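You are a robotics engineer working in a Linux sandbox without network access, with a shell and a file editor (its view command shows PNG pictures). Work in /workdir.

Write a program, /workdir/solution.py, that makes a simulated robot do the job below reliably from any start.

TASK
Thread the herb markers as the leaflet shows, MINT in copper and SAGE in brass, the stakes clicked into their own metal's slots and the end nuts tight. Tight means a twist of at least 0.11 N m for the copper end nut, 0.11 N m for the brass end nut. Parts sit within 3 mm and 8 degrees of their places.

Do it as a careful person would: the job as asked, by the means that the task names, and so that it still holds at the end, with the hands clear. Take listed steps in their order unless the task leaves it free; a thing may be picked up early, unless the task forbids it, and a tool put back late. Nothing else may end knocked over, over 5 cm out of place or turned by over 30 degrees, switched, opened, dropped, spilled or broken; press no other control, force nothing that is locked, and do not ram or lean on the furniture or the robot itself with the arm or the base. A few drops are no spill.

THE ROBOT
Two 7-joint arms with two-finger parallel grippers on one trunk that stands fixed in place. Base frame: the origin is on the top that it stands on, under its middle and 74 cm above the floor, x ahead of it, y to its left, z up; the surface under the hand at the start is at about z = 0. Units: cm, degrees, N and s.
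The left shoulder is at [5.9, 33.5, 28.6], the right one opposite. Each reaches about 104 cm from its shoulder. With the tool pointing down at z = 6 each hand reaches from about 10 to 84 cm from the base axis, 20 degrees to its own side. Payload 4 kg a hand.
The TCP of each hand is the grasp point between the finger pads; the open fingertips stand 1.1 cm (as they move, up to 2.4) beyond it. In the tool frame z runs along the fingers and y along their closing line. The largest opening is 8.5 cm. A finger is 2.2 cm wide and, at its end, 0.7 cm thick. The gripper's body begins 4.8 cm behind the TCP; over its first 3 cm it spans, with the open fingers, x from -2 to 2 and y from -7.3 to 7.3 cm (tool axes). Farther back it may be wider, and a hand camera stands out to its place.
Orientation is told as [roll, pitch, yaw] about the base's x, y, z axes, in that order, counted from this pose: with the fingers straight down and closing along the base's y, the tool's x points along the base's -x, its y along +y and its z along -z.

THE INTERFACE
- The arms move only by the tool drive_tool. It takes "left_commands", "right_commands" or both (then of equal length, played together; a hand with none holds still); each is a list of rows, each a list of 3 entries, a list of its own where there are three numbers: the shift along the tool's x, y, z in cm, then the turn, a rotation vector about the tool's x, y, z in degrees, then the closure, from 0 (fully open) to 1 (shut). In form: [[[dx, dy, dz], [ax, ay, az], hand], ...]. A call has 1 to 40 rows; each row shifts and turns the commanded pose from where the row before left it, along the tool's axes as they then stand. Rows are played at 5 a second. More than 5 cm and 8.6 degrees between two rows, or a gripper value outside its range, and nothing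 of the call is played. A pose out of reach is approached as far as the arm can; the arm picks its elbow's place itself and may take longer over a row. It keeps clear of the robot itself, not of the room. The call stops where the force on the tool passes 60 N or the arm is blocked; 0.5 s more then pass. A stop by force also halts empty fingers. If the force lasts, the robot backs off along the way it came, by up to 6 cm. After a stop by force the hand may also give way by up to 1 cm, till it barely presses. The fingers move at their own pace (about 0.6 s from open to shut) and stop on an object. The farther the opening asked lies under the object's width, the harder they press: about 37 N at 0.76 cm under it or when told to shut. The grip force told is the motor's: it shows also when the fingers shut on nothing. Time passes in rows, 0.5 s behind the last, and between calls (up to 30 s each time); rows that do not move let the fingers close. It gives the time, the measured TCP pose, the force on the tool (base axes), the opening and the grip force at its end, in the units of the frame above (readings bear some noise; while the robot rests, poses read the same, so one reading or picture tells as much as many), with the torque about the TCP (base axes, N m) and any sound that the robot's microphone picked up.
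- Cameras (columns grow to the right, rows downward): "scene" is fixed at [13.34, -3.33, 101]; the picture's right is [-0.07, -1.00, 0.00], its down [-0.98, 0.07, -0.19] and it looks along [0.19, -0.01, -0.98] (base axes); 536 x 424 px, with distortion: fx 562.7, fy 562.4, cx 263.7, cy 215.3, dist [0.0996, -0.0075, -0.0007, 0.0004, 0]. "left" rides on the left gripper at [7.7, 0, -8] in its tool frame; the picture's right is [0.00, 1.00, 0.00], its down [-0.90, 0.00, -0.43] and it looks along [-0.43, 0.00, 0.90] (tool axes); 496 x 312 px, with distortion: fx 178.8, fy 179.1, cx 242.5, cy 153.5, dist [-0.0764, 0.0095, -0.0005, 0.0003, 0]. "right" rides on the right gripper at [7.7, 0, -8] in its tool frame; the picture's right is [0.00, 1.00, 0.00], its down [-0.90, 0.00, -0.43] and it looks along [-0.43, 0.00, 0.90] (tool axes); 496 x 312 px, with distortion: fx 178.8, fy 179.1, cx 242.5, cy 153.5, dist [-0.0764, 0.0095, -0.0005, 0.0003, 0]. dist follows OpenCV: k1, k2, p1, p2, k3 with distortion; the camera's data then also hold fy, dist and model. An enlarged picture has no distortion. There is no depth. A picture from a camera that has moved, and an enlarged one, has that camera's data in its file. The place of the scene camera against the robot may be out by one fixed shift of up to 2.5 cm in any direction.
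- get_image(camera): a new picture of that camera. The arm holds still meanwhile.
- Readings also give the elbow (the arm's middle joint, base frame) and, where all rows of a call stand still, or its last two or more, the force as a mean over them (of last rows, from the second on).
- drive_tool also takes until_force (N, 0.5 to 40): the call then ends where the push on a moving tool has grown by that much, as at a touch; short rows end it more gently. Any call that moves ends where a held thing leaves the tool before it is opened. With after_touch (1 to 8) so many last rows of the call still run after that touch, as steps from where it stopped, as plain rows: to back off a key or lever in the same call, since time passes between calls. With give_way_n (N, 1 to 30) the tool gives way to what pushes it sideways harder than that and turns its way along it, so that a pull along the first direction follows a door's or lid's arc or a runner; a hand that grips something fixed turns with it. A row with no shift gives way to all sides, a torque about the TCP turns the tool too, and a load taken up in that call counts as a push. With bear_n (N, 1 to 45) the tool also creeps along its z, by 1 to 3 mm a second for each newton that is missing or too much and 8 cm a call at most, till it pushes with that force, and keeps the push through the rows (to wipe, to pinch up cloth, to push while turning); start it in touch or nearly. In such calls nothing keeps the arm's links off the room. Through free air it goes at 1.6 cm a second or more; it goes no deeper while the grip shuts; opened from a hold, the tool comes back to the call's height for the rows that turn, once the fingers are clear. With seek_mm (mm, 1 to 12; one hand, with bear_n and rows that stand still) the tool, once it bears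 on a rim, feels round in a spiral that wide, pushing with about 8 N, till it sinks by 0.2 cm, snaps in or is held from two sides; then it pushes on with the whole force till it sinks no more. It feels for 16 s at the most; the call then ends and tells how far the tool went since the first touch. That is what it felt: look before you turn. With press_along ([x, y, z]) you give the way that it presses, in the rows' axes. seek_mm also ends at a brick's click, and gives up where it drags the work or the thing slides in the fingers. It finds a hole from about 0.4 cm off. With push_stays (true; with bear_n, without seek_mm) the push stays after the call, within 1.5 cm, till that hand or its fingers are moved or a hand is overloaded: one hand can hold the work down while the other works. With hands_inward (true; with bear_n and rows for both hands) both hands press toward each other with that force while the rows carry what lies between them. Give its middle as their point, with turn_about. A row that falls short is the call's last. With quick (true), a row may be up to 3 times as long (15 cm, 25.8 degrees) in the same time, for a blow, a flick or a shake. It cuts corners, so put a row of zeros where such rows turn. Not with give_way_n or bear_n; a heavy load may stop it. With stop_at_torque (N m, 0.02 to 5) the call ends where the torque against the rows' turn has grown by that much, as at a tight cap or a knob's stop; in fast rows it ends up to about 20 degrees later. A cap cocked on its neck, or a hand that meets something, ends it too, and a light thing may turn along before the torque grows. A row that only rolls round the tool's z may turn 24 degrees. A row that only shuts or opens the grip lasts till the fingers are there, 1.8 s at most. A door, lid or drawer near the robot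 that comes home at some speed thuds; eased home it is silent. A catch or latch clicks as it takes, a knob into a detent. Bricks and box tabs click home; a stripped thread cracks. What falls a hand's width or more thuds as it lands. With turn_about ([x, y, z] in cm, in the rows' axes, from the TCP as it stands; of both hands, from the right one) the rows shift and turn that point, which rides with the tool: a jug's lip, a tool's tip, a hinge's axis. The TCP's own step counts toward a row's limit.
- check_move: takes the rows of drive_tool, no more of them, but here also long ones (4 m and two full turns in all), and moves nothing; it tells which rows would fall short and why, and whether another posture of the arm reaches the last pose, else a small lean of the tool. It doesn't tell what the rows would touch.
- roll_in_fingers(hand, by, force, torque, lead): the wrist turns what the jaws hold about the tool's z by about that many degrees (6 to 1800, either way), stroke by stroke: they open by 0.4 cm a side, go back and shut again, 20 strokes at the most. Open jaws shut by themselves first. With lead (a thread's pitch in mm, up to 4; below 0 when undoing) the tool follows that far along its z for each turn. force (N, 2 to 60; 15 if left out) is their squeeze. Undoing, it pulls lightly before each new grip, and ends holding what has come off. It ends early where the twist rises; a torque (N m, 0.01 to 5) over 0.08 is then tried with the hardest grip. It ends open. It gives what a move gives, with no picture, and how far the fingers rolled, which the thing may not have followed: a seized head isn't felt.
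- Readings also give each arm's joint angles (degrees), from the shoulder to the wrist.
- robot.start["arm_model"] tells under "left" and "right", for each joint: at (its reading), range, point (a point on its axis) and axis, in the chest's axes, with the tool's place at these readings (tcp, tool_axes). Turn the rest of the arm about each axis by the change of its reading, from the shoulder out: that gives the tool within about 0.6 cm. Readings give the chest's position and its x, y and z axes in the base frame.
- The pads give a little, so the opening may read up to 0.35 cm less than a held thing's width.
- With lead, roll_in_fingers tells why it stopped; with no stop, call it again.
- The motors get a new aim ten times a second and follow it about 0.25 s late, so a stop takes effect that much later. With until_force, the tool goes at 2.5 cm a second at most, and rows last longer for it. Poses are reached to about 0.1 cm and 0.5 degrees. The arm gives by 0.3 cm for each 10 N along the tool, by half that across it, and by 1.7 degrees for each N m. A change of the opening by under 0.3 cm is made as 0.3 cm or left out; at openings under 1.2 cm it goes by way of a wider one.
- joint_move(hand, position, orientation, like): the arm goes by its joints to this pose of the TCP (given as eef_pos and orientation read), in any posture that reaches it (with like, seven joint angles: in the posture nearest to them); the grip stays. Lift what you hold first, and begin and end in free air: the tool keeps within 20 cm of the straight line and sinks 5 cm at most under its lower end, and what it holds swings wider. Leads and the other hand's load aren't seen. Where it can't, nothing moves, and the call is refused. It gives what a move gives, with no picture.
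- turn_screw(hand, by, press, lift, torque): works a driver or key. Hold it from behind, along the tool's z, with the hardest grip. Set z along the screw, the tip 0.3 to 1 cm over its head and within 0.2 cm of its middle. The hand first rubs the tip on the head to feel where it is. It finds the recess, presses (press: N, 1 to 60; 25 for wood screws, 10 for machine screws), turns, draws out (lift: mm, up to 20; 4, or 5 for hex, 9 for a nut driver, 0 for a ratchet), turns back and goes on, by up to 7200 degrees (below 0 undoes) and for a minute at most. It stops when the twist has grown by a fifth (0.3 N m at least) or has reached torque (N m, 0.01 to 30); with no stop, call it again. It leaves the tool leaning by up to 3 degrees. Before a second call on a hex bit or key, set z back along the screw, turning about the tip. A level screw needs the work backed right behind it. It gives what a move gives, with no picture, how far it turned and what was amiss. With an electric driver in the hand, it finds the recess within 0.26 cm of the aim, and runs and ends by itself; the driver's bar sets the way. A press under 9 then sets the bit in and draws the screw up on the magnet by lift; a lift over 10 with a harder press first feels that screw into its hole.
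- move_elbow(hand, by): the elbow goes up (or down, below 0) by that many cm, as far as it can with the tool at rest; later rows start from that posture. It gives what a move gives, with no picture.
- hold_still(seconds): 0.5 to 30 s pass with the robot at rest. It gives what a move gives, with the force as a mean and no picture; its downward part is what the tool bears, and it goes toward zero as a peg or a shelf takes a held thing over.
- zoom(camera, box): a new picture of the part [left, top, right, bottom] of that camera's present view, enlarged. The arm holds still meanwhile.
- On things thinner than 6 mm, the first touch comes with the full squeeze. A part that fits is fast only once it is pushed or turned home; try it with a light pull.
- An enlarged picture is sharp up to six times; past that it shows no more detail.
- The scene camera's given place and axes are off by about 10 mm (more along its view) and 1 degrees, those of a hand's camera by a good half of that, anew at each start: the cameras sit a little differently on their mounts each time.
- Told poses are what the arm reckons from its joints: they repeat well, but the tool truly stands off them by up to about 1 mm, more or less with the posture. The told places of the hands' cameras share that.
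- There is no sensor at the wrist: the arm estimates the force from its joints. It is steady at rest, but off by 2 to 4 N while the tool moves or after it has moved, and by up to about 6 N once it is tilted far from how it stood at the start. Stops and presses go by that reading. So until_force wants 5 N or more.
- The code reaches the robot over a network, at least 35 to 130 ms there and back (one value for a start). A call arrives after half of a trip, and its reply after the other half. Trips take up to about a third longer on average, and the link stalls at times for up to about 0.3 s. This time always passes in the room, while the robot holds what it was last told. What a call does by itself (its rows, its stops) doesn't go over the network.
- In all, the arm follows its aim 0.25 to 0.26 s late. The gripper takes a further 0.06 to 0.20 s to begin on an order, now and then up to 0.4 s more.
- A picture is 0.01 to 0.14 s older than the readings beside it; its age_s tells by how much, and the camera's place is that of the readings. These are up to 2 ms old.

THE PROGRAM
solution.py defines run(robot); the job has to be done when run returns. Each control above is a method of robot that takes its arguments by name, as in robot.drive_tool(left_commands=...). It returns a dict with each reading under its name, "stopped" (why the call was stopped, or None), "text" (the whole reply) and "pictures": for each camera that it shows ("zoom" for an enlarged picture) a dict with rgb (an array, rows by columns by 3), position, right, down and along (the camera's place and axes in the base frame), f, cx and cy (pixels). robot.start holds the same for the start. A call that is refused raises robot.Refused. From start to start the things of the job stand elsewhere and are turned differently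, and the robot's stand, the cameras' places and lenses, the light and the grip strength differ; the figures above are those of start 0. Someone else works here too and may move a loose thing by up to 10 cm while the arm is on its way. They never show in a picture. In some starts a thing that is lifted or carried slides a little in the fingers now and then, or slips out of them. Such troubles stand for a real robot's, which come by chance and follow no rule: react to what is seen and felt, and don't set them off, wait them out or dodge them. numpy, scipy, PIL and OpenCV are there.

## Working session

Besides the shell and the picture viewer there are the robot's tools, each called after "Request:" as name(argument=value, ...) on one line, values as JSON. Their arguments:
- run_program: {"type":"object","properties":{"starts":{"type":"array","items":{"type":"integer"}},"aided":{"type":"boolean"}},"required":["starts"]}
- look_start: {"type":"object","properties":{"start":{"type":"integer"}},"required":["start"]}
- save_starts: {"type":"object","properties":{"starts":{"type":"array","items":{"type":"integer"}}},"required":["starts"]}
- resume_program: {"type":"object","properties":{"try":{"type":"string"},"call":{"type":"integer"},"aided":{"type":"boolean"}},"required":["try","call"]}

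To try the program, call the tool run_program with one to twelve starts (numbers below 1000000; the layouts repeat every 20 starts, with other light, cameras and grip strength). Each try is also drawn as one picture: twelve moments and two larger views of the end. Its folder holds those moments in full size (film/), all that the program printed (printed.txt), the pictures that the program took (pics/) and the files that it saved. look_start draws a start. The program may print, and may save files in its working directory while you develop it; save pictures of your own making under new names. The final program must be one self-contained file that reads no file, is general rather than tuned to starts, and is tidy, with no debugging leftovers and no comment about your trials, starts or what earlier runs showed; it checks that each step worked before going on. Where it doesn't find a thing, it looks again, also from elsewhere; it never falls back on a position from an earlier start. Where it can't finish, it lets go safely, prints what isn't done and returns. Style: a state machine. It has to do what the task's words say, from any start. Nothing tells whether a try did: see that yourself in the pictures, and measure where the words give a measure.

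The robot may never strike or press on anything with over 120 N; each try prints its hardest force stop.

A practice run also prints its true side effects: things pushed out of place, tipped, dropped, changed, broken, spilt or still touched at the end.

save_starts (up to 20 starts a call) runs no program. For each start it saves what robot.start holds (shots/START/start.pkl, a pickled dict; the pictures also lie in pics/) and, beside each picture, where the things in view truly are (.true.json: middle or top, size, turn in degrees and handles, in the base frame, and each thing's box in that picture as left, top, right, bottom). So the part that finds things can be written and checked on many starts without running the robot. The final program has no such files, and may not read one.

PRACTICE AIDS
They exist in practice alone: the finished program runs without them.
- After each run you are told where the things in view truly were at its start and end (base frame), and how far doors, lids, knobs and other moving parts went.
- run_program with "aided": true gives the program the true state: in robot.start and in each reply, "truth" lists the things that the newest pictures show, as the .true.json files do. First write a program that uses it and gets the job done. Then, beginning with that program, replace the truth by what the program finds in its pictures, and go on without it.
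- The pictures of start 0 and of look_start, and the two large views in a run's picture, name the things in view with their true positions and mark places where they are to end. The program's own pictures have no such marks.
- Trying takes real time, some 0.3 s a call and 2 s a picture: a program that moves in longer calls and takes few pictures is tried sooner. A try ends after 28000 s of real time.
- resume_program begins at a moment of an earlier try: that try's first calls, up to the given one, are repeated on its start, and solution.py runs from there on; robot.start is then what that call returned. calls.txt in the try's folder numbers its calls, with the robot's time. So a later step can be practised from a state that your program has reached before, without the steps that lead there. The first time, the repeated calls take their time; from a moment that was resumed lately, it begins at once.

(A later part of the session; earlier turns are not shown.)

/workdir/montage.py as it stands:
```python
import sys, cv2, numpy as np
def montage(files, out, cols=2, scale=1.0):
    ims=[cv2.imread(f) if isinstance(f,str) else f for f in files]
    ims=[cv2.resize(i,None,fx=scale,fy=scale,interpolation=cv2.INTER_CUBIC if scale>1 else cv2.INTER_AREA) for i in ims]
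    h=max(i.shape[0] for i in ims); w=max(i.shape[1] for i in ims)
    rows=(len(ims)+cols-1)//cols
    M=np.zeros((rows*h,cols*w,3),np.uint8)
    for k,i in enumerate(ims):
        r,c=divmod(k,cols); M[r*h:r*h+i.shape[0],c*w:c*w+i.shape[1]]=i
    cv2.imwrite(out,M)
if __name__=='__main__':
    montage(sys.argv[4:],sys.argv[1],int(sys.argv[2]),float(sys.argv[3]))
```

View /workdir/v/m.png

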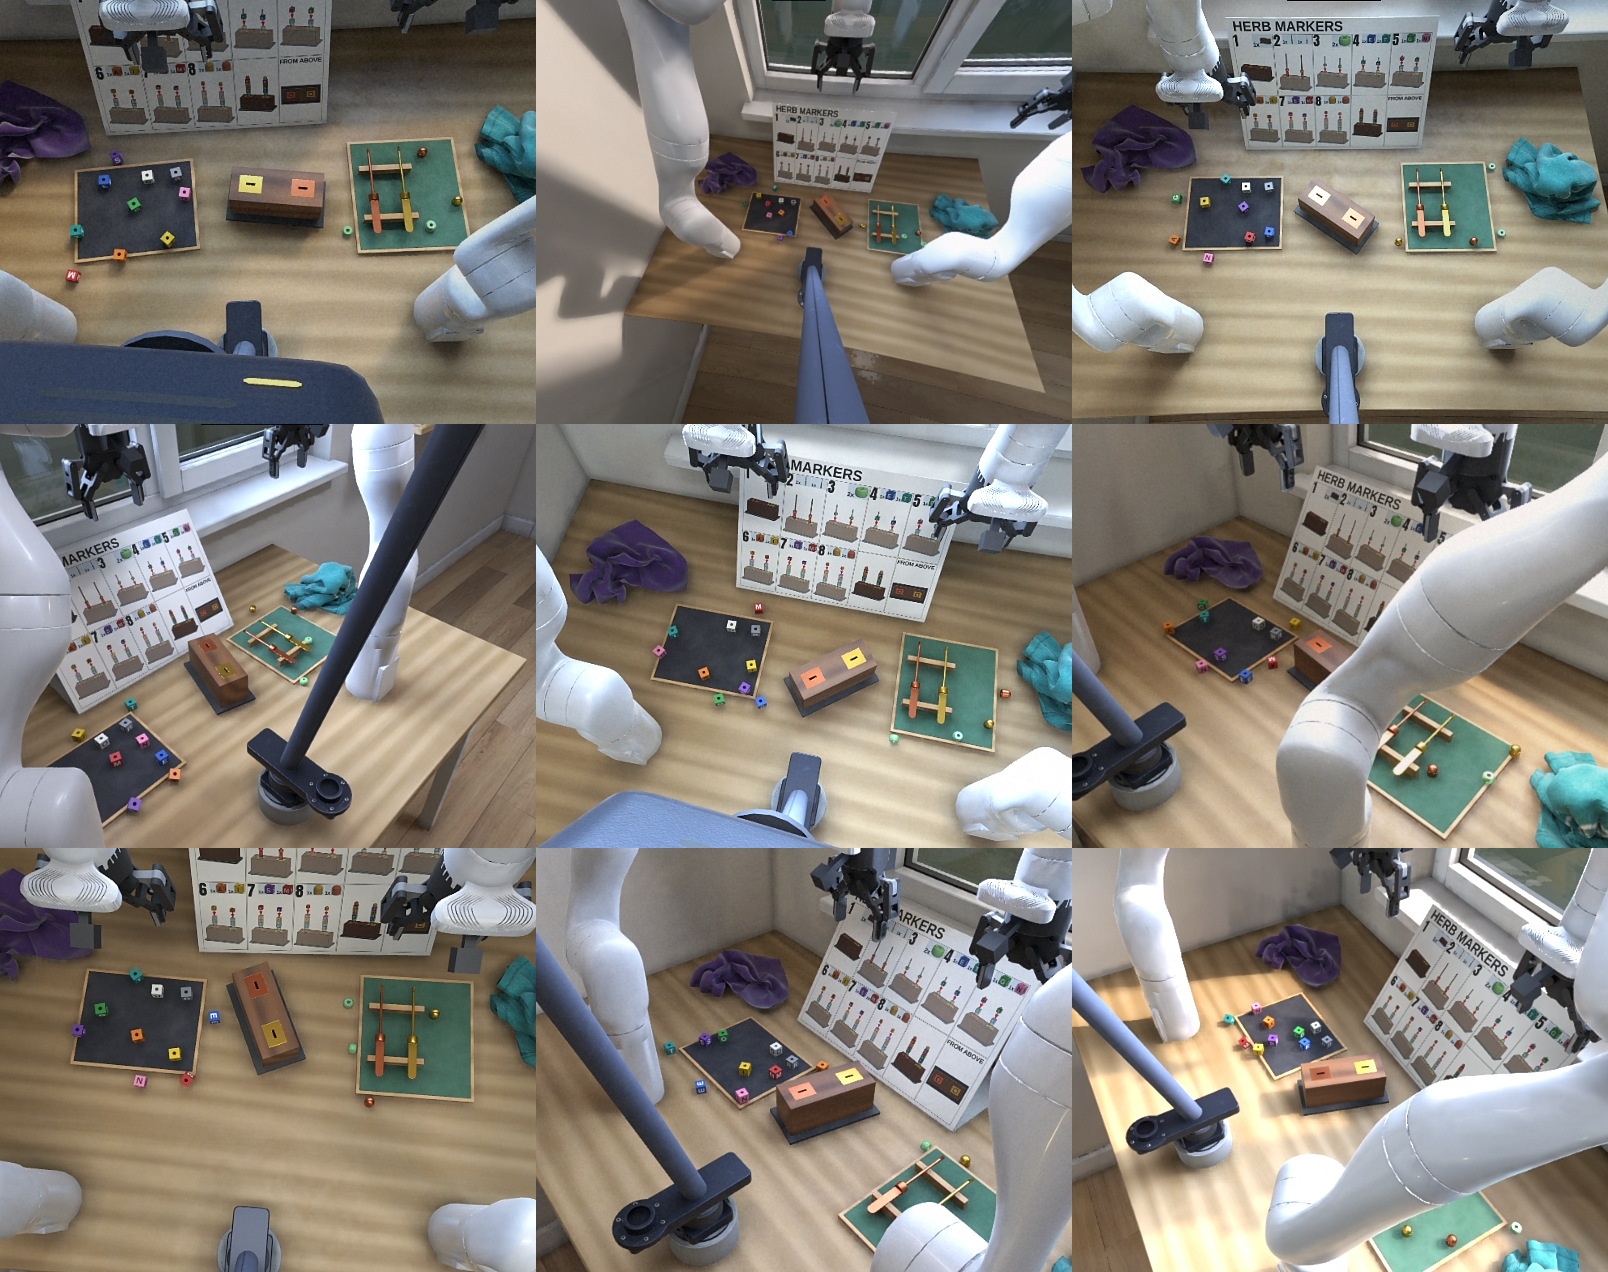

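```bash
cd /workdir; python3 - <<'E'
import json,pickle
for s in range(0,10):
    st=pickle.load(open(f'/workdir/shots/{s}/start.pkl','rb'))
    T={}
    for c in ('scene','left','right'):
        for t in json.load(open(f'/workdir/shots/{s}/pics/000_{c}.true.json'))['things']:
            T[t['name']+str(t.get('centre'))]=t
    print('---',s, st['left_eef_pos'],st['right_eef_pos'], st['left_joint angles'], st['right_joint angles'],[ (st['pictures'][c]['rgb'].shape, st['pictures'][c]['f']) for c in ('scene','left','right')])
    print('; '.join(f"{t['name'].replace(' letter bead','').replace(' marker','').replace(' end','')} {t.get('centre')} y{t.get('yaw')} t{t.get('tilt')}" if 'size' in t else str(t) for t in sorted(T.values(),key=lambda t:t['name'])))
E
cat > solution.py <<'E'
def run(robot):
    for box in ([155,10,265,85],[255,10,365,85],[155,75,265,150],[255,75,365,150]):
        r=robot.zoom(camera='scene', box=box)
E
```

```text
--- 0 [42.54, 17.44, 32.07] [45.56, -29.74, 33.21] [-15.6, 19.5, -53.4, 88.6, 15.8, 79.8, 141.0] [-44.9, 33.3, -84.1, 86.8, 33.2, 89.4, 141.6] [((424, 536, 3), 562.7), ((312, 496, 3), 178.8), ((312, 496, 3), 178.8)]
blue [46.9, 6.8, 0.9] y118.0 t0; brass nut [25.5, -29.9, 0.9] y120.0 t0; brass stake [38.0, -29.0, 2.8] y-90.0 t90; copper nut [43.4, -18.7, 0.9] y-30.0 t0; copper stake [38.0, -23.5, 2.8] y-90.0 t90; green [32.1, 11.6, 1.7] y-154.0 t0; orange [36.8, 15.0, 1.7] y-122.0 t0; pink [31.5, 16.4, 1.7] y53.0 t0; purple [34.5, 27.4, 1.7] y97.0 t0; red [28.1, 22.8, 1.7] y85.0 t0; round glass bead [48.5, -35.2, 1.4] y125.0 t0; round glass bead [37.9, -18.6, 0.6] y-98.0 t0; teal [38.1, 18.9, 1.7] y172.0 t0; threading jig [38.7, -6.2, 3.7] y1.0 t0; white [42.4, 15.9, 1.7] y-87.0 t0; yellow [33.8, 6.4, 1.3] y43.0 t22
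--- 1 [36.86, 7.93, 32.61] [36.98, -27.26, 36.5] [25.4, 13.2, -17.2, 88.5, 3.9, 78.9, 137.0] [116.6, -29.2, 71.2, 97.0, 27.5, 92.9, 133.6] [((424, 536, 3), 562.7), ((312, 496, 3), 178.8), ((312, 496, 3), 178.8)]
blue [32.3, 24.9, 1.7] y2.0 t0; brass nut [25.6, -38.4, 1.7] y-51.0 t0; brass stake [28.0, -29.0, 2.8] y-90.0 t90; copper nut [35.5, -33.6, 1.7] y-143.0 t0; copper stake [28.0, -23.5, 2.8] y-90.0 t90; green [27.4, 19.3, 1.7] y120.0 t0; leaflet [52.4, 4.5, 13.3] y-89.0 t0; orange [18.1, 21.5, 1.7] y-6.0 t0; pink [29.2, 10.3, 1.7] y-99.0 t0; purple [37.3, 23.1, 1.2] y24.0 t29; red [15.1, 29.5, 0.9] y77.0 t90; round glass bead [21.2, -33.1, 1.4] y96.0 t0; round glass bead [21.1, -18.6, 0.6] y133.0 t0; teal [22.9, 29.2, 1.7] y6.0 t0; threading jig [27.6, -6.2, 3.7] y82.0 t0; yellow [20.7, 13.2, 1.7] y-41.0 t0
--- 2 [46.04, -0.16, 37.99] [48.66, -57.4, 27.09] [35.1, 29.8, -9.0, 53.6, 4.5, 96.7, 137.4] [-10.9, 28.0, 30.9, 79.5, -14.4, 76.3, -137.9] [((424, 536, 3), 197.4), ((312, 496, 3), 178.8), ((312, 496, 3), 178.8)]
blue [13.6, 10.0, 1.7] y-137.0 t0; brass nut [21.1, -18.0, 0.8] y-11.0 t90; brass stake [23.0, -29.0, 2.8] y-90.0 t90; copper nut [20.8, -38.3, 1.7] y6.0 t0; copper stake [23.0, -23.5, 2.8] y-90.0 t90; green [24.1, 30.9, 1.2] y-161.0 t28; leaflet [46.8, -0.1, 13.3] y-90.0 t0; orange [22.0, 14.9, 1.7] y-117.0 t0; pink [20.2, 19.5, 1.7] y-95.0 t0; purple [11.7, 13.6, 0.9] y-4.0 t0; red [25.2, 21.1, 1.7] y-96.0 t0; round glass bead [18.8, -33.2, 1.4] y25.0 t0; round glass bead [16.7, -39.8, 1.4] y-180.0 t0; teal [33.6, 20.0, 0.9] y70.0 t90; threading jig [23.5, -5.4, 3.7] y-136.0 t0; yellow [28.5, 25.7, 1.7] y-163.0 t0
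--- 3 [40.72, 21.3, 28.55] [47.36, -26.64, 33.47] [-35.7, 30.4, -82.5, 98.4, 30.7, 79.1, 127.9] [-36.8, 34.8, -80.9, 82.5, 34.3, 91.0, 138.5] [((424, 536, 3), 471.0), ((312, 496, 3), 178.8), ((312, 496, 3), 178.8)]
blue [26.5, 15.2, 1.7] y168.0 t0; brass nut [24.3, -13.6, 0.9] y-146.0 t0; brass stake [33.0, -24.0, 2.8] y-90.0 t90; copper nut [24.0, -29.9, 1.7] y-153.0 t0; copper stake [33.0, -18.5, 2.8] y-90.0 t90; green [35.1, 36.7, 0.9] y177.0 t90; orange [25.3, 36.1, 0.9] y155.0 t90; pink [20.9, 28.4, 0.9] y-100.0 t90; purple [32.5, 21.2, 1.7] y-51.0 t0; red [25.4, 19.5, 1.7] y-17.0 t0; round glass bead [42.3, -36.2, 0.6] y81.0 t0; round glass bead [26.0, -36.4, 0.6] y-95.0 t0; teal [39.4, 25.6, 1.7] y-124.0 t0; threading jig [30.3, 0.3, 3.7] y54.0 t0; white [37.4, 20.9, 1.7] y-87.0 t0; yellow [33.9, 30.0, 1.7] y-174.0 t0
--- 4 [45.87, -3.62, 37.89] [42.56, -46.1, 34.88] [46.5, 33.2, 9.5, 47.6, -5.3, 99.5, 140.5] [22.8, 13.5, 55.1, 88.5, -11.1, 83.6, -147.3] [((424, 536, 3), 479.1), ((312, 496, 3), 178.8), ((312, 496, 3), 178.8)]
blue [21.2, 10.5, 1.7] y-6.0 t0; brass nut [43.0, -34.7, 0.8] y-145.0 t88; brass stake [28.3, -30.7, 2.8] y-90.0 t90; copper nut [34.3, -41.2, 1.7] y-32.0 t0; copper stake [28.3, -25.2, 2.8] y-90.0 t90; leaflet [52.0, -6.1, 13.3] y-91.0 t0; orange [16.9, 11.1, 1.3] y49.0 t24; pink [26.9, 10.7, 1.7] y-98.0 t0; purple [17.2, 19.2, 1.4] y-139.0 t30; red [26.9, 16.4, 1.7] y-109.0 t0; round glass bead [16.1, -23.7, 0.6] y12.0 t0; round glass bead [23.8, -34.5, 1.4] y-112.0 t0; teal [37.1, 6.6, 0.9] y-100.0 t0; {'name': 'teal t-shirt', 'centre': [33.0, -53.7, 3.2], 'corners': [[23.0, -60.8, 0.4], [27.9, -63.8, 0.4], [44.7, -49.0, 0.8], [37.4, -43.8, 0.2]], 'top_z': 11.1, 'own_corners': [[33.4, -61.6, 0.1], [32.6, -54.4, 0.1], [42.8, -48.8, 0.1], [25.3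, -59.2, 0.1]], 'lies_open': 0.2, 'neck': [35.2, -45.3, 0.5], 'box': [149, 5, 250, 118]}; threading jig [29.8, -10.8, 3.7] y164.0 t0; yellow [37.4, 17.9, 0.9] y31.0 t0
--- 5 [42.47, 17.68, 34.69] [41.91, -19.15, 31.79] [3.8, 13.1, -24.3, 85.5, 5.4, 82.6, 151.8] [-23.1, 19.8, -60.4, 91.1, 17.4, 79.3, 140.7] [((424, 536, 3), 497.0), ((312, 496, 3), 178.8), ((312, 496, 3), 178.8)]
blue [17.5, 11.2, 0.9] y-144.0 t0; brass nut [22.0, -33.4, 1.7] y75.0 t0; brass stake [28.0, -24.0, 2.8] y-90.0 t90; copper nut [29.1, -36.6, 0.8] y-177.0 t90; copper stake [28.0, -18.5, 2.8] y-90.0 t90; green [16.4, 19.5, 0.9] y-62.0 t0; leaflet [51.9, 1.6, 13.3] y-91.0 t0; orange [20.9, 23.7, 1.7] y125.0 t0; pink [23.7, 34.0, 1.7] y62.0 t0; purple [19.4, 14.9, 1.7] y-108.0 t0; red [38.1, 16.5, 0.9] y-71.0 t90; round glass bead [18.4, -27.7, 1.4] y-69.0 t0; round glass bead [15.6, -15.9, 0.9] y90.0 t90; teal [28.6, 32.6, 1.7] y36.0 t0; threading jig [25.1, -1.9, 3.7] y-52.0 t0; yellow [24.4, 14.7, 1.7] y-157.0 t0
--- 6 [36.67, 8.38, 35.87] [36.39, -28.09, 37.16] [24.8, 12.0, -17.5, 84.1, 3.6, 84.5, 137.7] [114.2, -29.5, 68.5, 96.9, 27.6, 94.3, 134.0] [((424, 536, 3), 562.7), ((312, 496, 3), 178.8), ((312, 496, 3), 178.8)]
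blue [25.3, 6.3, 0.9] y-170.0 t0; brass nut [42.1, -39.9, 1.7] y-104.0 t0; brass stake [33.0, -29.0, 2.8] y-90.0 t90; copper nut [30.0, -32.4, 1.7] y-75.0 t0; copper stake [33.0, -23.5, 2.8] y-90.0 t90; green [34.6, 31.0, 0.9] y-56.0 t0; leaflet [56.1, 0.9, 13.3] y-91.0 t0; orange [24.2, 28.6, 1.7] y155.0 t0; pink [21.7, 14.7, 0.9] y72.0 t0; purple [25.7, 13.9, 1.7] y1.0 t0; red [31.4, 5.5, 0.9] y-33.0 t90; round glass bead [34.7, -39.4, 1.4] y-30.0 t0; round glass bead [20.1, -25.3, 0.9] y77.0 t90; teal [31.4, 26.1, 1.7] y-124.0 t0; threading jig [35.1, -7.4, 3.7] y-97.0 t0; yellow [42.9, 10.8, 0.9] y-80.0 t90
--- 7 [42.04, 18.67, 32.33] [41.44, -19.92, 34.12] [-6.1, 14.1, -35.5, 90.1, 8.3, 78.6, 149.7] [-30.1, 22.0, -71.6, 88.5, 20.9, 84.6, 137.7] [((424, 536, 3), 562.7), ((312, 496, 3), 178.8), ((312, 496, 3), 178.8)]
blue [39.3, 9.8, 0.9] y13.0 t90; brass nut [42.5, -28.9, 1.7] y168.0 t0; brass stake [38.6, -24.9, 2.8] y-90.0 t90; copper nut [26.2, -18.3, 0.9] y-3.0 t0; copper stake [38.6, -19.4, 2.8] y-90.0 t90; green [38.7, 29.6, 1.7] y-166.0 t0; orange [34.5, 22.6, 1.7] y17.0 t0; pink [26.6, 21.3, 0.9] y84.0 t90; purple [34.6, 32.9, 1.7] y88.0 t0; red [27.6, 13.3, 1.4] y-122.0 t27; round glass bead [43.8, -13.9, 0.6] y57.0 t0; round glass bead [35.4, -15.0, 0.9] y177.0 t90; teal [45.7, 24.4, 1.7] y-138.0 t0; threading jig [39.2, 0.6, 3.7] y-156.0 t0; white [43.1, 20.2, 1.7] y-88.0 t0; yellow [31.7, 15.8, 1.7] y-78.0 t0
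--- 8 [43.03, 16.15, 29.21] [44.19, -12.83, 29.86] [0.9, 17.5, -31.3, 91.3, 9.3, 74.0, 146.2] [0.4, 22.2, -39.8, 85.9, 14.4, 77.1, 138.7] [((424, 536, 3), 562.7), ((312, 496, 3), 178.8), ((312, 496, 3), 178.8)]
blue [15.3, 26.5, 0.9] y-113.0 t90; brass nut [39.8, -15.3, 0.9] y-104.0 t0; brass stake [28.0, -19.0, 2.8] y-90.0 t90; copper nut [26.6, -31.1, 0.9] y-137.0 t0; copper stake [28.0, -13.5, 2.8] y-90.0 t90; green [26.5, 36.1, 1.7] y69.0 t0; grey [32.4, 20.7, 1.7] y-80.0 t0; leaflet [52.7, 11.4, 13.3] y-89.0 t0; orange [36.5, 16.5, 0.9] y-164.0 t0; pink [19.6, 19.0, 1.7] y-9.0 t0; purple [23.0, 37.3, 1.7] y-162.0 t0; red [28.1, 20.3, 1.7] y-84.0 t0; round glass bead [37.2, -9.3, 0.9] y-177.0 t90; teal [16.4, 40.2, 0.9] y-98.0 t0; threading jig [29.5, 7.5, 3.7] y-14.0 t0; yellow [24.2, 24.8, 1.7] y-53.0 t0
--- 9 [44.29, 12.29, 32.32] [46.99, -27.33, 32.64] [6.5, 20.4, -31.6, 81.7, 10.7, 80.9, 141.8] [-38.3, 33.7, -79.5, 84.6, 33.0, 88.6, 140.0] [((424, 536, 3), 505.0), ((312, 496, 3), 178.8), ((312, 496, 3), 178.8)]
blue [27.8, 12.6, 1.7] y16.0 t0; brass nut [23.0, -33.1, 1.7] y116.0 t0; brass stake [28.0, -29.0, 2.8] y-90.0 t90; copper nut [28.4, -37.9, 1.7] y14.0 t0; copper stake [28.0, -23.5, 2.8] y-90.0 t90; green [28.3, 16.3, 1.7] y27.0 t0; grey [32.4, 10.7, 1.7] y-80.0 t0; leaflet [53.1, -7.7, 13.3] y-90.0 t0; orange [23.8, 22.7, 1.7] y26.0 t0; pink [23.3, 28.4, 1.7] y-91.0 t0; purple [22.2, 17.1, 1.7] y-36.0 t0; red [16.7, 20.0, 1.2] y0.0 t26; round glass bead [39.3, -41.1, 0.6] y166.0 t0; teal [16.5, 28.6, 1.2] y126.0 t31; threading jig [28.9, -2.1, 3.7] y-19.0 t0; yellow [18.3, 16.1, 1.7] y53.0 t0
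```

Request:
run_program(starts=[3], aided=true)

```text
start 3: the program ran to its end; ended at 0 s after 4 calls; force stops 0; side effects: none; picture: runs/003_start3/film.png
truly, at the start (base frame, cm): threading jig middle [30.3, 0.3, 3.7], turned 54.0 degrees; round glass bead middle [42.3, -36.2, 0.6], turned 81.0 degrees; teal letter bead middle [39.4, 25.6, 1.7], turned -124.0 degrees; pink letter bead middle [20.9, 28.4, 0.9], turned -100.0 degrees; yellow letter bead middle [33.9, 30.0, 1.7], turned -174.0 degrees; red letter bead middle [25.4, 19.5, 1.7], turned -17.0 degrees; round glass bead middle [26.0, -36.4, 0.6], turned -95.0 degrees; blue letter bead middle [26.5, 15.2, 1.7], turned 168.0 degrees; green letter bead middle [35.1, 36.7, 0.9], turned 177.0 degrees; orange letter bead middle [25.3, 36.1, 0.9], turned 155.0 degrees; purple letter bead middle [32.5, 21.2, 1.7], turned -51.0 degrees; copper marker stake middle [33.0, -18.5, 2.8], turned -90.0 degrees; copper end nut middle [24.0, -29.9, 1.7], turned -153.0 degrees; brass marker stake middle [33.0, -24.0, 2.8], turned -90.0 degrees; brass end nut middle [24.3, -13.6, 0.9], turned -146.0 degrees; white letter bead middle [37.4, 20.9, 1.7], turned -87.0 degrees
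truly, at the end (base frame, cm): threading jig middle [30.3, 0.3, 3.7], turned 54.0 degrees; round glass bead middle [42.3, -36.2, 0.6], turned 81.0 degrees; teal letter bead middle [39.4, 25.6, 1.7], turned -124.0 degrees; pink letter bead middle [20.9, 28.4, 0.9], turned -100.0 degrees; yellow letter bead middle [33.9, 30.0, 1.7], turned -174.0 degrees; red letter bead middle [25.4, 19.5, 1.7], turned -17.0 degrees; round glass bead middle [26.0, -36.4, 0.6], turned -95.0 degrees; blue letter bead middle [26.5, 15.2, 1.7], turned 168.0 degrees; green letter bead middle [35.1, 36.7, 0.9], turned 177.0 degrees; orange letter bead middle [25.3, 36.1, 0.9], turned 155.0 degrees; purple letter bead middle [32.5, 21.2, 1.7], turned -51.0 degrees; copper marker stake middle [33.0, -18.5, 2.8], turned -90.0 degrees; copper end nut middle [24.0, -29.9, 1.7], turned -153.0 degrees; brass marker stake middle [33.0, -24.0, 2.8], turned -90.0 degrees; brass end nut middle [24.3, -13.6, 0.9], turned -146.0 degrees; white letter bead middle [37.4, 20.9, 1.7], turned -87.0 degrees
```

```bash
cd /workdir; python3 montage.py v/m.png 2 1.4 runs/003_start3/pics/00{1,2,3,4}_zoom.png
```

```text
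(no output)
```

View /workdir/v/m.png

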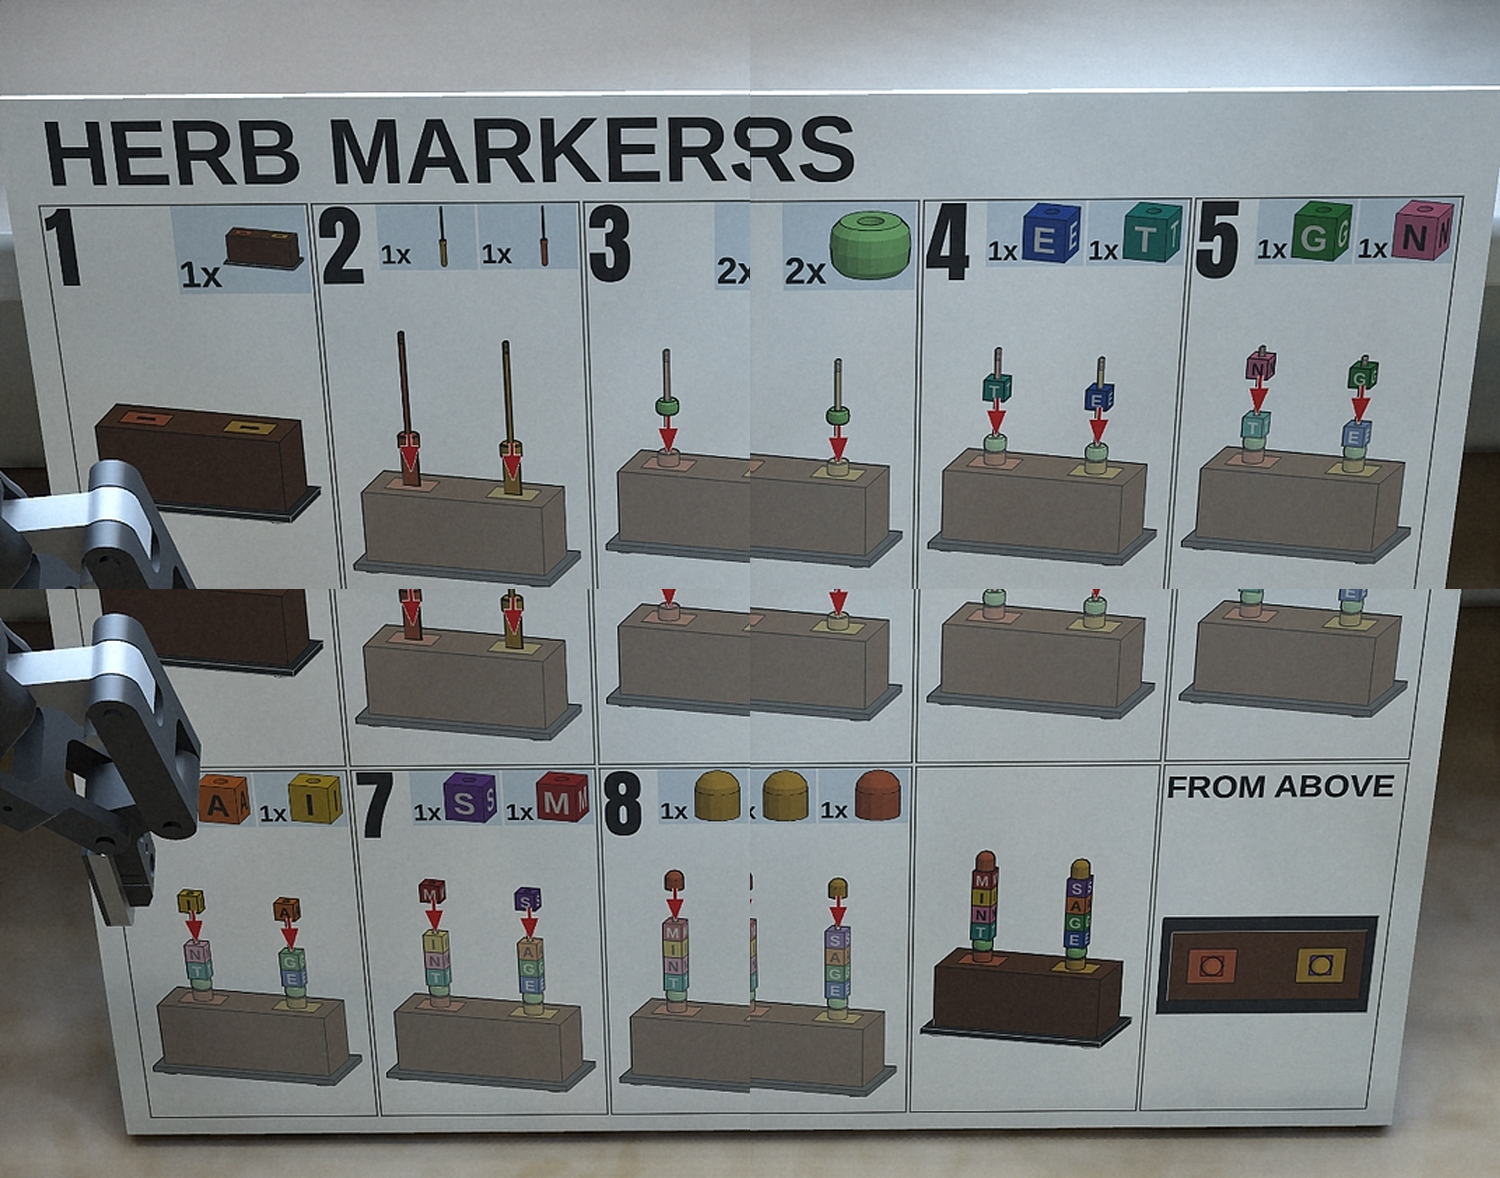

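```bash
cd /workdir; mkdir -p dev; cat > dev/x0.py <<'E'
import numpy as np, pickle, time
from scipy.spatial.transform import Rotation as Rot
R0=np.diag([-1.,1,-1])
def ori(r,p,y): return Rot.from_euler('xyz',[r,p,y],degrees=True).as_matrix()@R0
class B:
    def __init__(s,robot):
        s.r=robot; s.last=robot.start; s.grip={'left':0.,'right':0.}; s.log=[]
    def pose(s,h):
        return np.array(s.last[h+'_eef_pos']), ori(*s.last[h+'_orientation'])
    def rows(s,h,p,R,step=3.,ang=8.):
        p0,Ra=s.pose(h); rv=Rot.from_matrix(Ra.T@R).as_rotvec()
        n=int(max(1,np.ceil(np.linalg.norm(p-p0)/step),np.ceil(np.degrees(np.linalg.norm(rv))/ang)))
        out=[];Rk=Ra
        for k in range(n):
            out.append([list(Rk.T@(p-p0)/n),list(np.degrees(rv/n)),s.grip[h]]); Rk=Rk@Rot.from_rotvec(rv/n).as_matrix()
        return out
    def go(s,h,p,R,**kw):
        p=np.array(p,float); rows=s.rows(h,p,R,kw.pop('step',3.))
        t=time.time()
        s.last=s.r.drive_tool(**{h+'_commands':rows},**kw)
        q,Rq=s.pose(h)
        print('go',h,len(rows),'err',np.round(q-p,2),np.round(np.degrees(Rot.from_matrix(Rq@R.T).as_rotvec()),2),'F',s.last[h+'_wrist_force'],s.last['stopped'],s.last[h+'_joint angles'],'t',s.last['time_s'],list(s.last.get('pictures',{})),round(time.time()-t,1))
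        return s.last
    def pic(s,c):
        r=s.r.get_image(camera=c); p=r['pictures'][c]; s.log.append((c,dict(s.last,pictures=None),p)); return p
    def zoom(s,c,box):
        r=s.r.zoom(camera=c,box=[int(b) for b in box]); p=r['pictures']['zoom']; s.log.append((c,dict(s.last,pictures=None),p)); return p
    def zat(s,c,P,w=84):
        p,R=s.pose(c); C=p+R@np.array([7.7,0,-8]); d=R.T@(np.array(P)-C)
        x=d[1]; y=d@[-.903,0,-.43]; z=d@[-.43,0,.903]
        x/=z;y/=z;r2=x*x+y*y;k=1-.0764*r2+.0095*r2*r2
        u=242.5+178.8*x*k; v=153.5+179.1*y*k; h=w*312/496
        return s.zoom(c,[max(0,u-w/2),max(0,v-h/2),min(496,u+w/2),min(312,v+h/2)])
    def save(s): pickle.dump(s.log,open('log.pkl','wb'))
E
cat dev/x0.py - > solution.py <<'E'
def run(robot):
    b=B(robot)
    r=b.go('left',[26,26,25],ori(0,0,0)); print(r['text'])
    b.go('left',[26,26,25],ori(0,0,0))
    b.pic('left')
    b.go('left',[21.9,28.4,6],ori(0,0,0))
    b.pic('left'); b.zat('left',[20.9,28.4,.9])
    b.go('left',[25.4,19.5,7],ori(0,0,-17))
    b.pic('left'); b.zat('left',[25.4,19.5,1.7])
    b.go('right',[33,-21,20],ori(0,0,0))
    b.pic('right'); 
    b.go('right',[33,-21,10],ori(0,0,90))
    b.pic('right'); b.zat('right',[27,-18.5,2.8]); b.zat('right',[32,-18.5,2.8]); b.zat('right',[39.5,-18.5,2.8])
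    b.go('right',[24,-29.9,7],ori(0,0,90))
    b.zat('right',[24,-29.9,1.7]); b.zat('right',[26,-36.4,.6])
    b.go('right',[26,-20,20],ori(0,0,54))
    b.go('right',[27.5,-3.4,14],ori(0,0,54+90))
    b.pic('right'); b.zat('right',[27.6,-3.4,7.4])
    b.grip['right']=1; r=b.go('right',[27.5,-3.4,20],ori(0,0,54+90)); print(r['text'])
    b.pic('right'); b.pic('scene')
    b.save()
E
```

```text
(no output)
```

Request:
run_program(starts=[3])

```text
start 3: the program ran to its end; ended at 19 s after 26 calls; force stops 0; side effects: none; picture: runs/004_start3/film.png
truly, at the start (base frame, cm): threading jig middle [30.3, 0.3, 3.7], turned 54.0 degrees; round glass bead middle [42.3, -36.2, 0.6], turned 81.0 degrees; teal letter bead middle [39.4, 25.6, 1.7], turned -124.0 degrees; pink letter bead middle [20.9, 28.4, 0.9], turned -100.0 degrees; yellow letter bead middle [33.9, 30.0, 1.7], turned -174.0 degrees; red letter bead middle [25.4, 19.5, 1.7], turned -17.0 degrees; round glass bead middle [26.0, -36.4, 0.6], turned -95.0 degrees; blue letter bead middle [26.5, 15.2, 1.7], turned 168.0 degrees; green letter bead middle [35.1, 36.7, 0.9], turned 177.0 degrees; orange letter bead middle [25.3, 36.1, 0.9], turned 155.0 degrees; purple letter bead middle [32.5, 21.2, 1.7], turned -51.0 degrees; copper marker stake middle [33.0, -18.5, 2.8], turned -90.0 degrees; copper end nut middle [24.0, -29.9, 1.7], turned -153.0 degrees; brass marker stake middle [33.0, -24.0, 2.8], turned -90.0 degrees; brass end nut middle [24.3, -13.6, 0.9], turned -146.0 degrees; white letter bead middle [37.4, 20.9, 1.7], turned -87.0 degrees
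truly, at the end (base frame, cm): threading jig middle [30.3, 0.3, 3.7], turned 54.0 degrees; round glass bead middle [42.3, -36.2, 0.6], turned 81.0 degrees; teal letter bead middle [39.4, 25.6, 1.7], turned -124.0 degrees; pink letter bead middle [20.9, 28.4, 0.9], turned -100.0 degrees; yellow letter bead middle [33.9, 30.0, 1.7], turned -174.0 degrees; red letter bead middle [25.4, 19.5, 1.7], turned -17.0 degrees; round glass bead middle [26.0, -36.4, 0.6], turned -95.0 degrees; blue letter bead middle [26.5, 15.2, 1.7], turned 168.0 degrees; green letter bead middle [35.1, 36.7, 0.9], turned 177.0 degrees; orange letter bead middle [25.3, 36.1, 0.9], turned 155.0 degrees; purple letter bead middle [32.5, 21.2, 1.7], turned -51.0 degrees; copper marker stake middle [33.0, -18.5, 2.8], turned -90.0 degrees; copper end nut middle [24.0, -29.9, 1.7], turned -153.0 degrees; brass marker stake middle [33.0, -24.0, 2.8], turned -90.0 degrees; brass end nut middle [24.3, -13.6, 0.9], turned -146.0 degrees; black bead board middle [31.9, 23.5, 0.4], turned -90.0 degrees
ght_wrist_torque: [0.03, -0.04, 0.01]
right_finger_gap: 8.52
right_grip_force: 0.0
right_joint angles: [-36.7, 34.8, -80.9, 82.5, 34.3, 91.0, 138.5]
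right_elbow: [24.2, -47.91, 63.5]
left joints allow a turn about the tool's z of: [120.0, -340.0]
chest position: [-0.0, -0.01, 28.57]
chest axes: [[1.0, 0.0, 0.0], [0.0, 1.0, 0.0], [0.0, 0.0, 1.0]]
go left 1 err [ 0.02 -0.05  0.02] [0.1 0.1 0.1] F [0.2, -1.1, 1.5] None [-72.0, 26.9, -117.0, 124.7, 25.3, 70.3, 123.1] t 2.5 [] 0.4
go left 7 err [ 1.42 -0.84  6.34] [ 0.1  0.3 -0.4] F [-0.7, 0.7, 0.7] None [-49.8, 26.7, -86.7, 145.0, 42.0, 41.9, 110.0] t 4.3 [] 1.0
go left 4 err [-0.01 -0.01  0.01] [ 0.29 -0.09  0.1 ] F [-0.4, 1.5, 0.6] None [-10.2, 36.7, -63.0, 141.5, 61.7, 37.5, 93.7] t 5.9 [] 0.8
go right 7 err [-0.03 -0.02  0.01] [-0.1 -0.2 -0. ] F [-0.3, -0.1, 0.2] None [-37.7, 27.9, -83.4, 120.2, 32.4, 60.7, 117.9] t 8.0 [] 1.0
go right 12 err [0.   0.07 0.03] [0.3 0.4 0.1] F [-0.1, 1.2, 0.5] None [-27.9, 55.4, -86.3, 129.1, 63.2, 66.2, 175.8] t 11.0 [] 1.7
go right 5 err [2.33 2.24 0.82] [-0.2  0.1 -0.1] F [0.5, -0.1, 0.1] None [-38.0, 51.7, -86.4, 145.1, 68.0, 57.7, 170.6] t 12.7 [] 0.9
go right 5 err [-0.03  0.1   0.07] [-0.26 -0.18  0.  ] F [0.1, 0.6, 0.2] None [-38.1, 34.8, -102.7, 128.1, 37.9, 66.2, 149.3] t 14.5 [] 0.9
go right 12 err [-0.23 -2.4   0.84] [  0.27   0.3  -13.  ] F [0.5, -0.4, -0.3] None [13.1, 88.1, -123.1, 117.5, 71.5, 117.5, 175.2] t 17.4 [] 1.6
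go right 2 err [-0.35 -2.28 -4.94] [  0.35   0.09 -12.4 ] F [0.0, 0.7, -0.1] None [13.4, 87.6, -123.1, 117.4, 71.3, 117.5, 175.5] t 18.7 [] 0.7
time_s: 18.7
left_eef_pos: [25.39, 19.49, 7.01]
left_orientation: [0.2, -0.1, -16.9]
left_wrist_force: [-0.8, 1.3, 0.5]
left_wrist_torque: [-0.36, 0.01, 0.12]
left_finger_gap: 8.52
left_grip_force: 0.0
left_joint angles: [-10.1, 36.6, -62.9, 141.5, 61.8, 37.3, 93.5]
left_elbow: [30.11, 38.2, 62.69]
right_eef_pos: [27.15, -5.68, 15.06]
right_orientation: [-0.2, -0.3, 131.6]
right_wrist_force: [0.0, 0.7, -0.1]
right_wrist_torque: [-0.07, 0.1, 0.15]
right_finger_gap: 0.0
right_grip_force: 24.0
right_joint angles: [13.4, 87.6, -123.1, 117.4, 71.3, 117.5, 175.5]
right_elbow: [47.19, -24.7, 30.79]
right hand out of reach, approached as far as the arm can: row 1 (row 1: joint 6, 7 at its end (1 is at the shoulder); short by 2.6 cm and 6.0 degrees)
right joints allow a turn about the tool's z of: [360.0, 0.0]
chest position: [-0.0, -0.01, 28.57]
chest axes: [[1.0, 0.0, 0.0], [0.0, 1.0, 0.0], [0.0, 0.0, 1.0]]
```

```bash
cd /workdir; head -32 runs/004_start3/printed.txt; ls runs/004_start3 runs/004_start3/pics | head -60; cd runs/004_start3/pics; python3 ../../../montage.py ../../../v/m.png 4 1 $(ls *.png | grep -v ^000)
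```

```text
go left 6 err [0.   0.05 0.01] [-0.1 -0.2  0.1] F [0.3, 0.2, 1.9] None [-72.6, 27.2, -117.5, 124.9, 25.6, 70.2, 123.0] t 1.8 [] 1.0
time_s: 1.8
left_eef_pos: [26.0, 26.05, 25.01]
left_orientation: [-0.1, -0.2, 0.1]
left_wrist_force: [0.3, 0.2, 1.9]
left_wrist_torque: [-0.14, -0.11, -0.03]
left_finger_gap: 8.52
left_grip_force: 0.1
left_joint angles: [-72.6, 27.2, -117.5, 124.9, 25.6, 70.2, 123.0]
left_elbow: [10.21, 51.29, 66.29]
right_eef_pos: [47.37, -26.64, 33.46]
right_orientation: [0.1, 0.0, 0.0]
right_wrist_force: [-0.3, 0.0, -0.2]
right_wrist_torque: [0.03, -0.04, 0.01]
right_finger_gap: 8.52
right_grip_force: 0.0
right_joint angles: [-36.7, 34.8, -80.9, 82.5, 34.3, 91.0, 138.5]
right_elbow: [24.2, -47.91, 63.5]
left joints allow a turn about the tool's z of: [120.0, -340.0]
chest position: [-0.0, -0.01, 28.57]
chest axes: [[1.0, 0.0, 0.0], [0.0, 1.0, 0.0], [0.0, 0.0, 1.0]]
go left 1 err [ 0.02 -0.05  0.02] [0.1 0.1 0.1] F [0.2, -1.1, 1.5] None [-72.0, 26.9, -117.0, 124.7, 25.3, 70.3, 123.1] t 2.5 [] 0.4
go left 7 err [ 1.42 -0.84  6.34] [ 0.1  0.3 -0.4] F [-0.7, 0.7, 0.7] None [-49.8, 26.7, -86.7, 145.0, 42.0, 41.9, 110.0] t 4.3 [] 1.0
go left 4 err [-0.01 -0.01  0.01] [ 0.29 -0.09  0.1 ] F [-0.4, 1.5, 0.6] None [-10.2, 36.7, -63.0, 141.5, 61.7, 37.5, 93.7] t 5.9 [] 0.8
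go right 7 err [-0.03 -0.02  0.01] [-0.1 -0.2 -0. ] F [-0.3, -0.1, 0.2] None [-37.7, 27.9, -83.4, 120.2, 32.4, 60.7, 117.9] t 8.0 [] 1.0
go right 12 err [0.   0.07 0.03] [0.3 0.4 0.1] F [-0.1, 1.2, 0.5] None [-27.9, 55.4, -86.3, 129.1, 63.2, 66.2, 175.8] t 11.0 [] 1.7
go right 5 err [2.33 2.24 0.82] [-0.2  0.1 -0.1] F [0.5, -0.1, 0.1] None [-38.0, 51.7, -86.4, 145.1, 68.0, 57.7, 170.6] t 12.7 [] 0.9
go right 5 err [-0.03  0.1   0.07] [-0.26 -0.18  0.  ] F [0.1, 0.6, 0.2] None [-38.1, 34.8, -102.7, 128.1, 37.9, 66.2, 149.3] t 14.5 [] 0.9
go right 12 err [-0.23 -2.4   0.84] [  0.27   0.3  -13.  ] F [0.5, -0.4, -0.3] None [13.1, 88.1, -123.1, 117.5, 71.5, 117.5, 175.2] t 17.4 [] 1.6
go right 2 err [-0.35 -2.28 -4.94] [  0.35   0.09 -12.4 ] F [0.0, 0.7, -0.1] None [13.4, 87.6, -123.1, 117.4, 71.3, 117.5, 175.5] t 18.7 [] 0.7
time_s: 18.7
left_eef_pos: [25.39, 19.49, 7.01]
runs/004_start3:
calls.txt
film
film.png
log.pkl
pics
printed.txt
solution.py

runs/004_start3/pics:
000_left.json
000_left.png
000_right.json
000_right.png
000_scene.json
000_scene.png
003_left.json
003_left.png
005_left.json
005_left.png
006_zoom.json
006_zoom.png
009_left.json
009_left.png
010_zoom.json
010_zoom.png
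012_right.json
012_right.png
015_right.json
015_right.png
016_zoom.json
016_zoom.png
017_zoom.json
017_zoom.png
018_zoom.json
018_zoom.png
020_zoom.json
020_zoom.png
021_zoom.json
021_zoom.png
025_right.json
025_right.png
026_zoom.json
026_zoom.png
028_right.json
028_right.png
029_scene.json
029_scene.png
```

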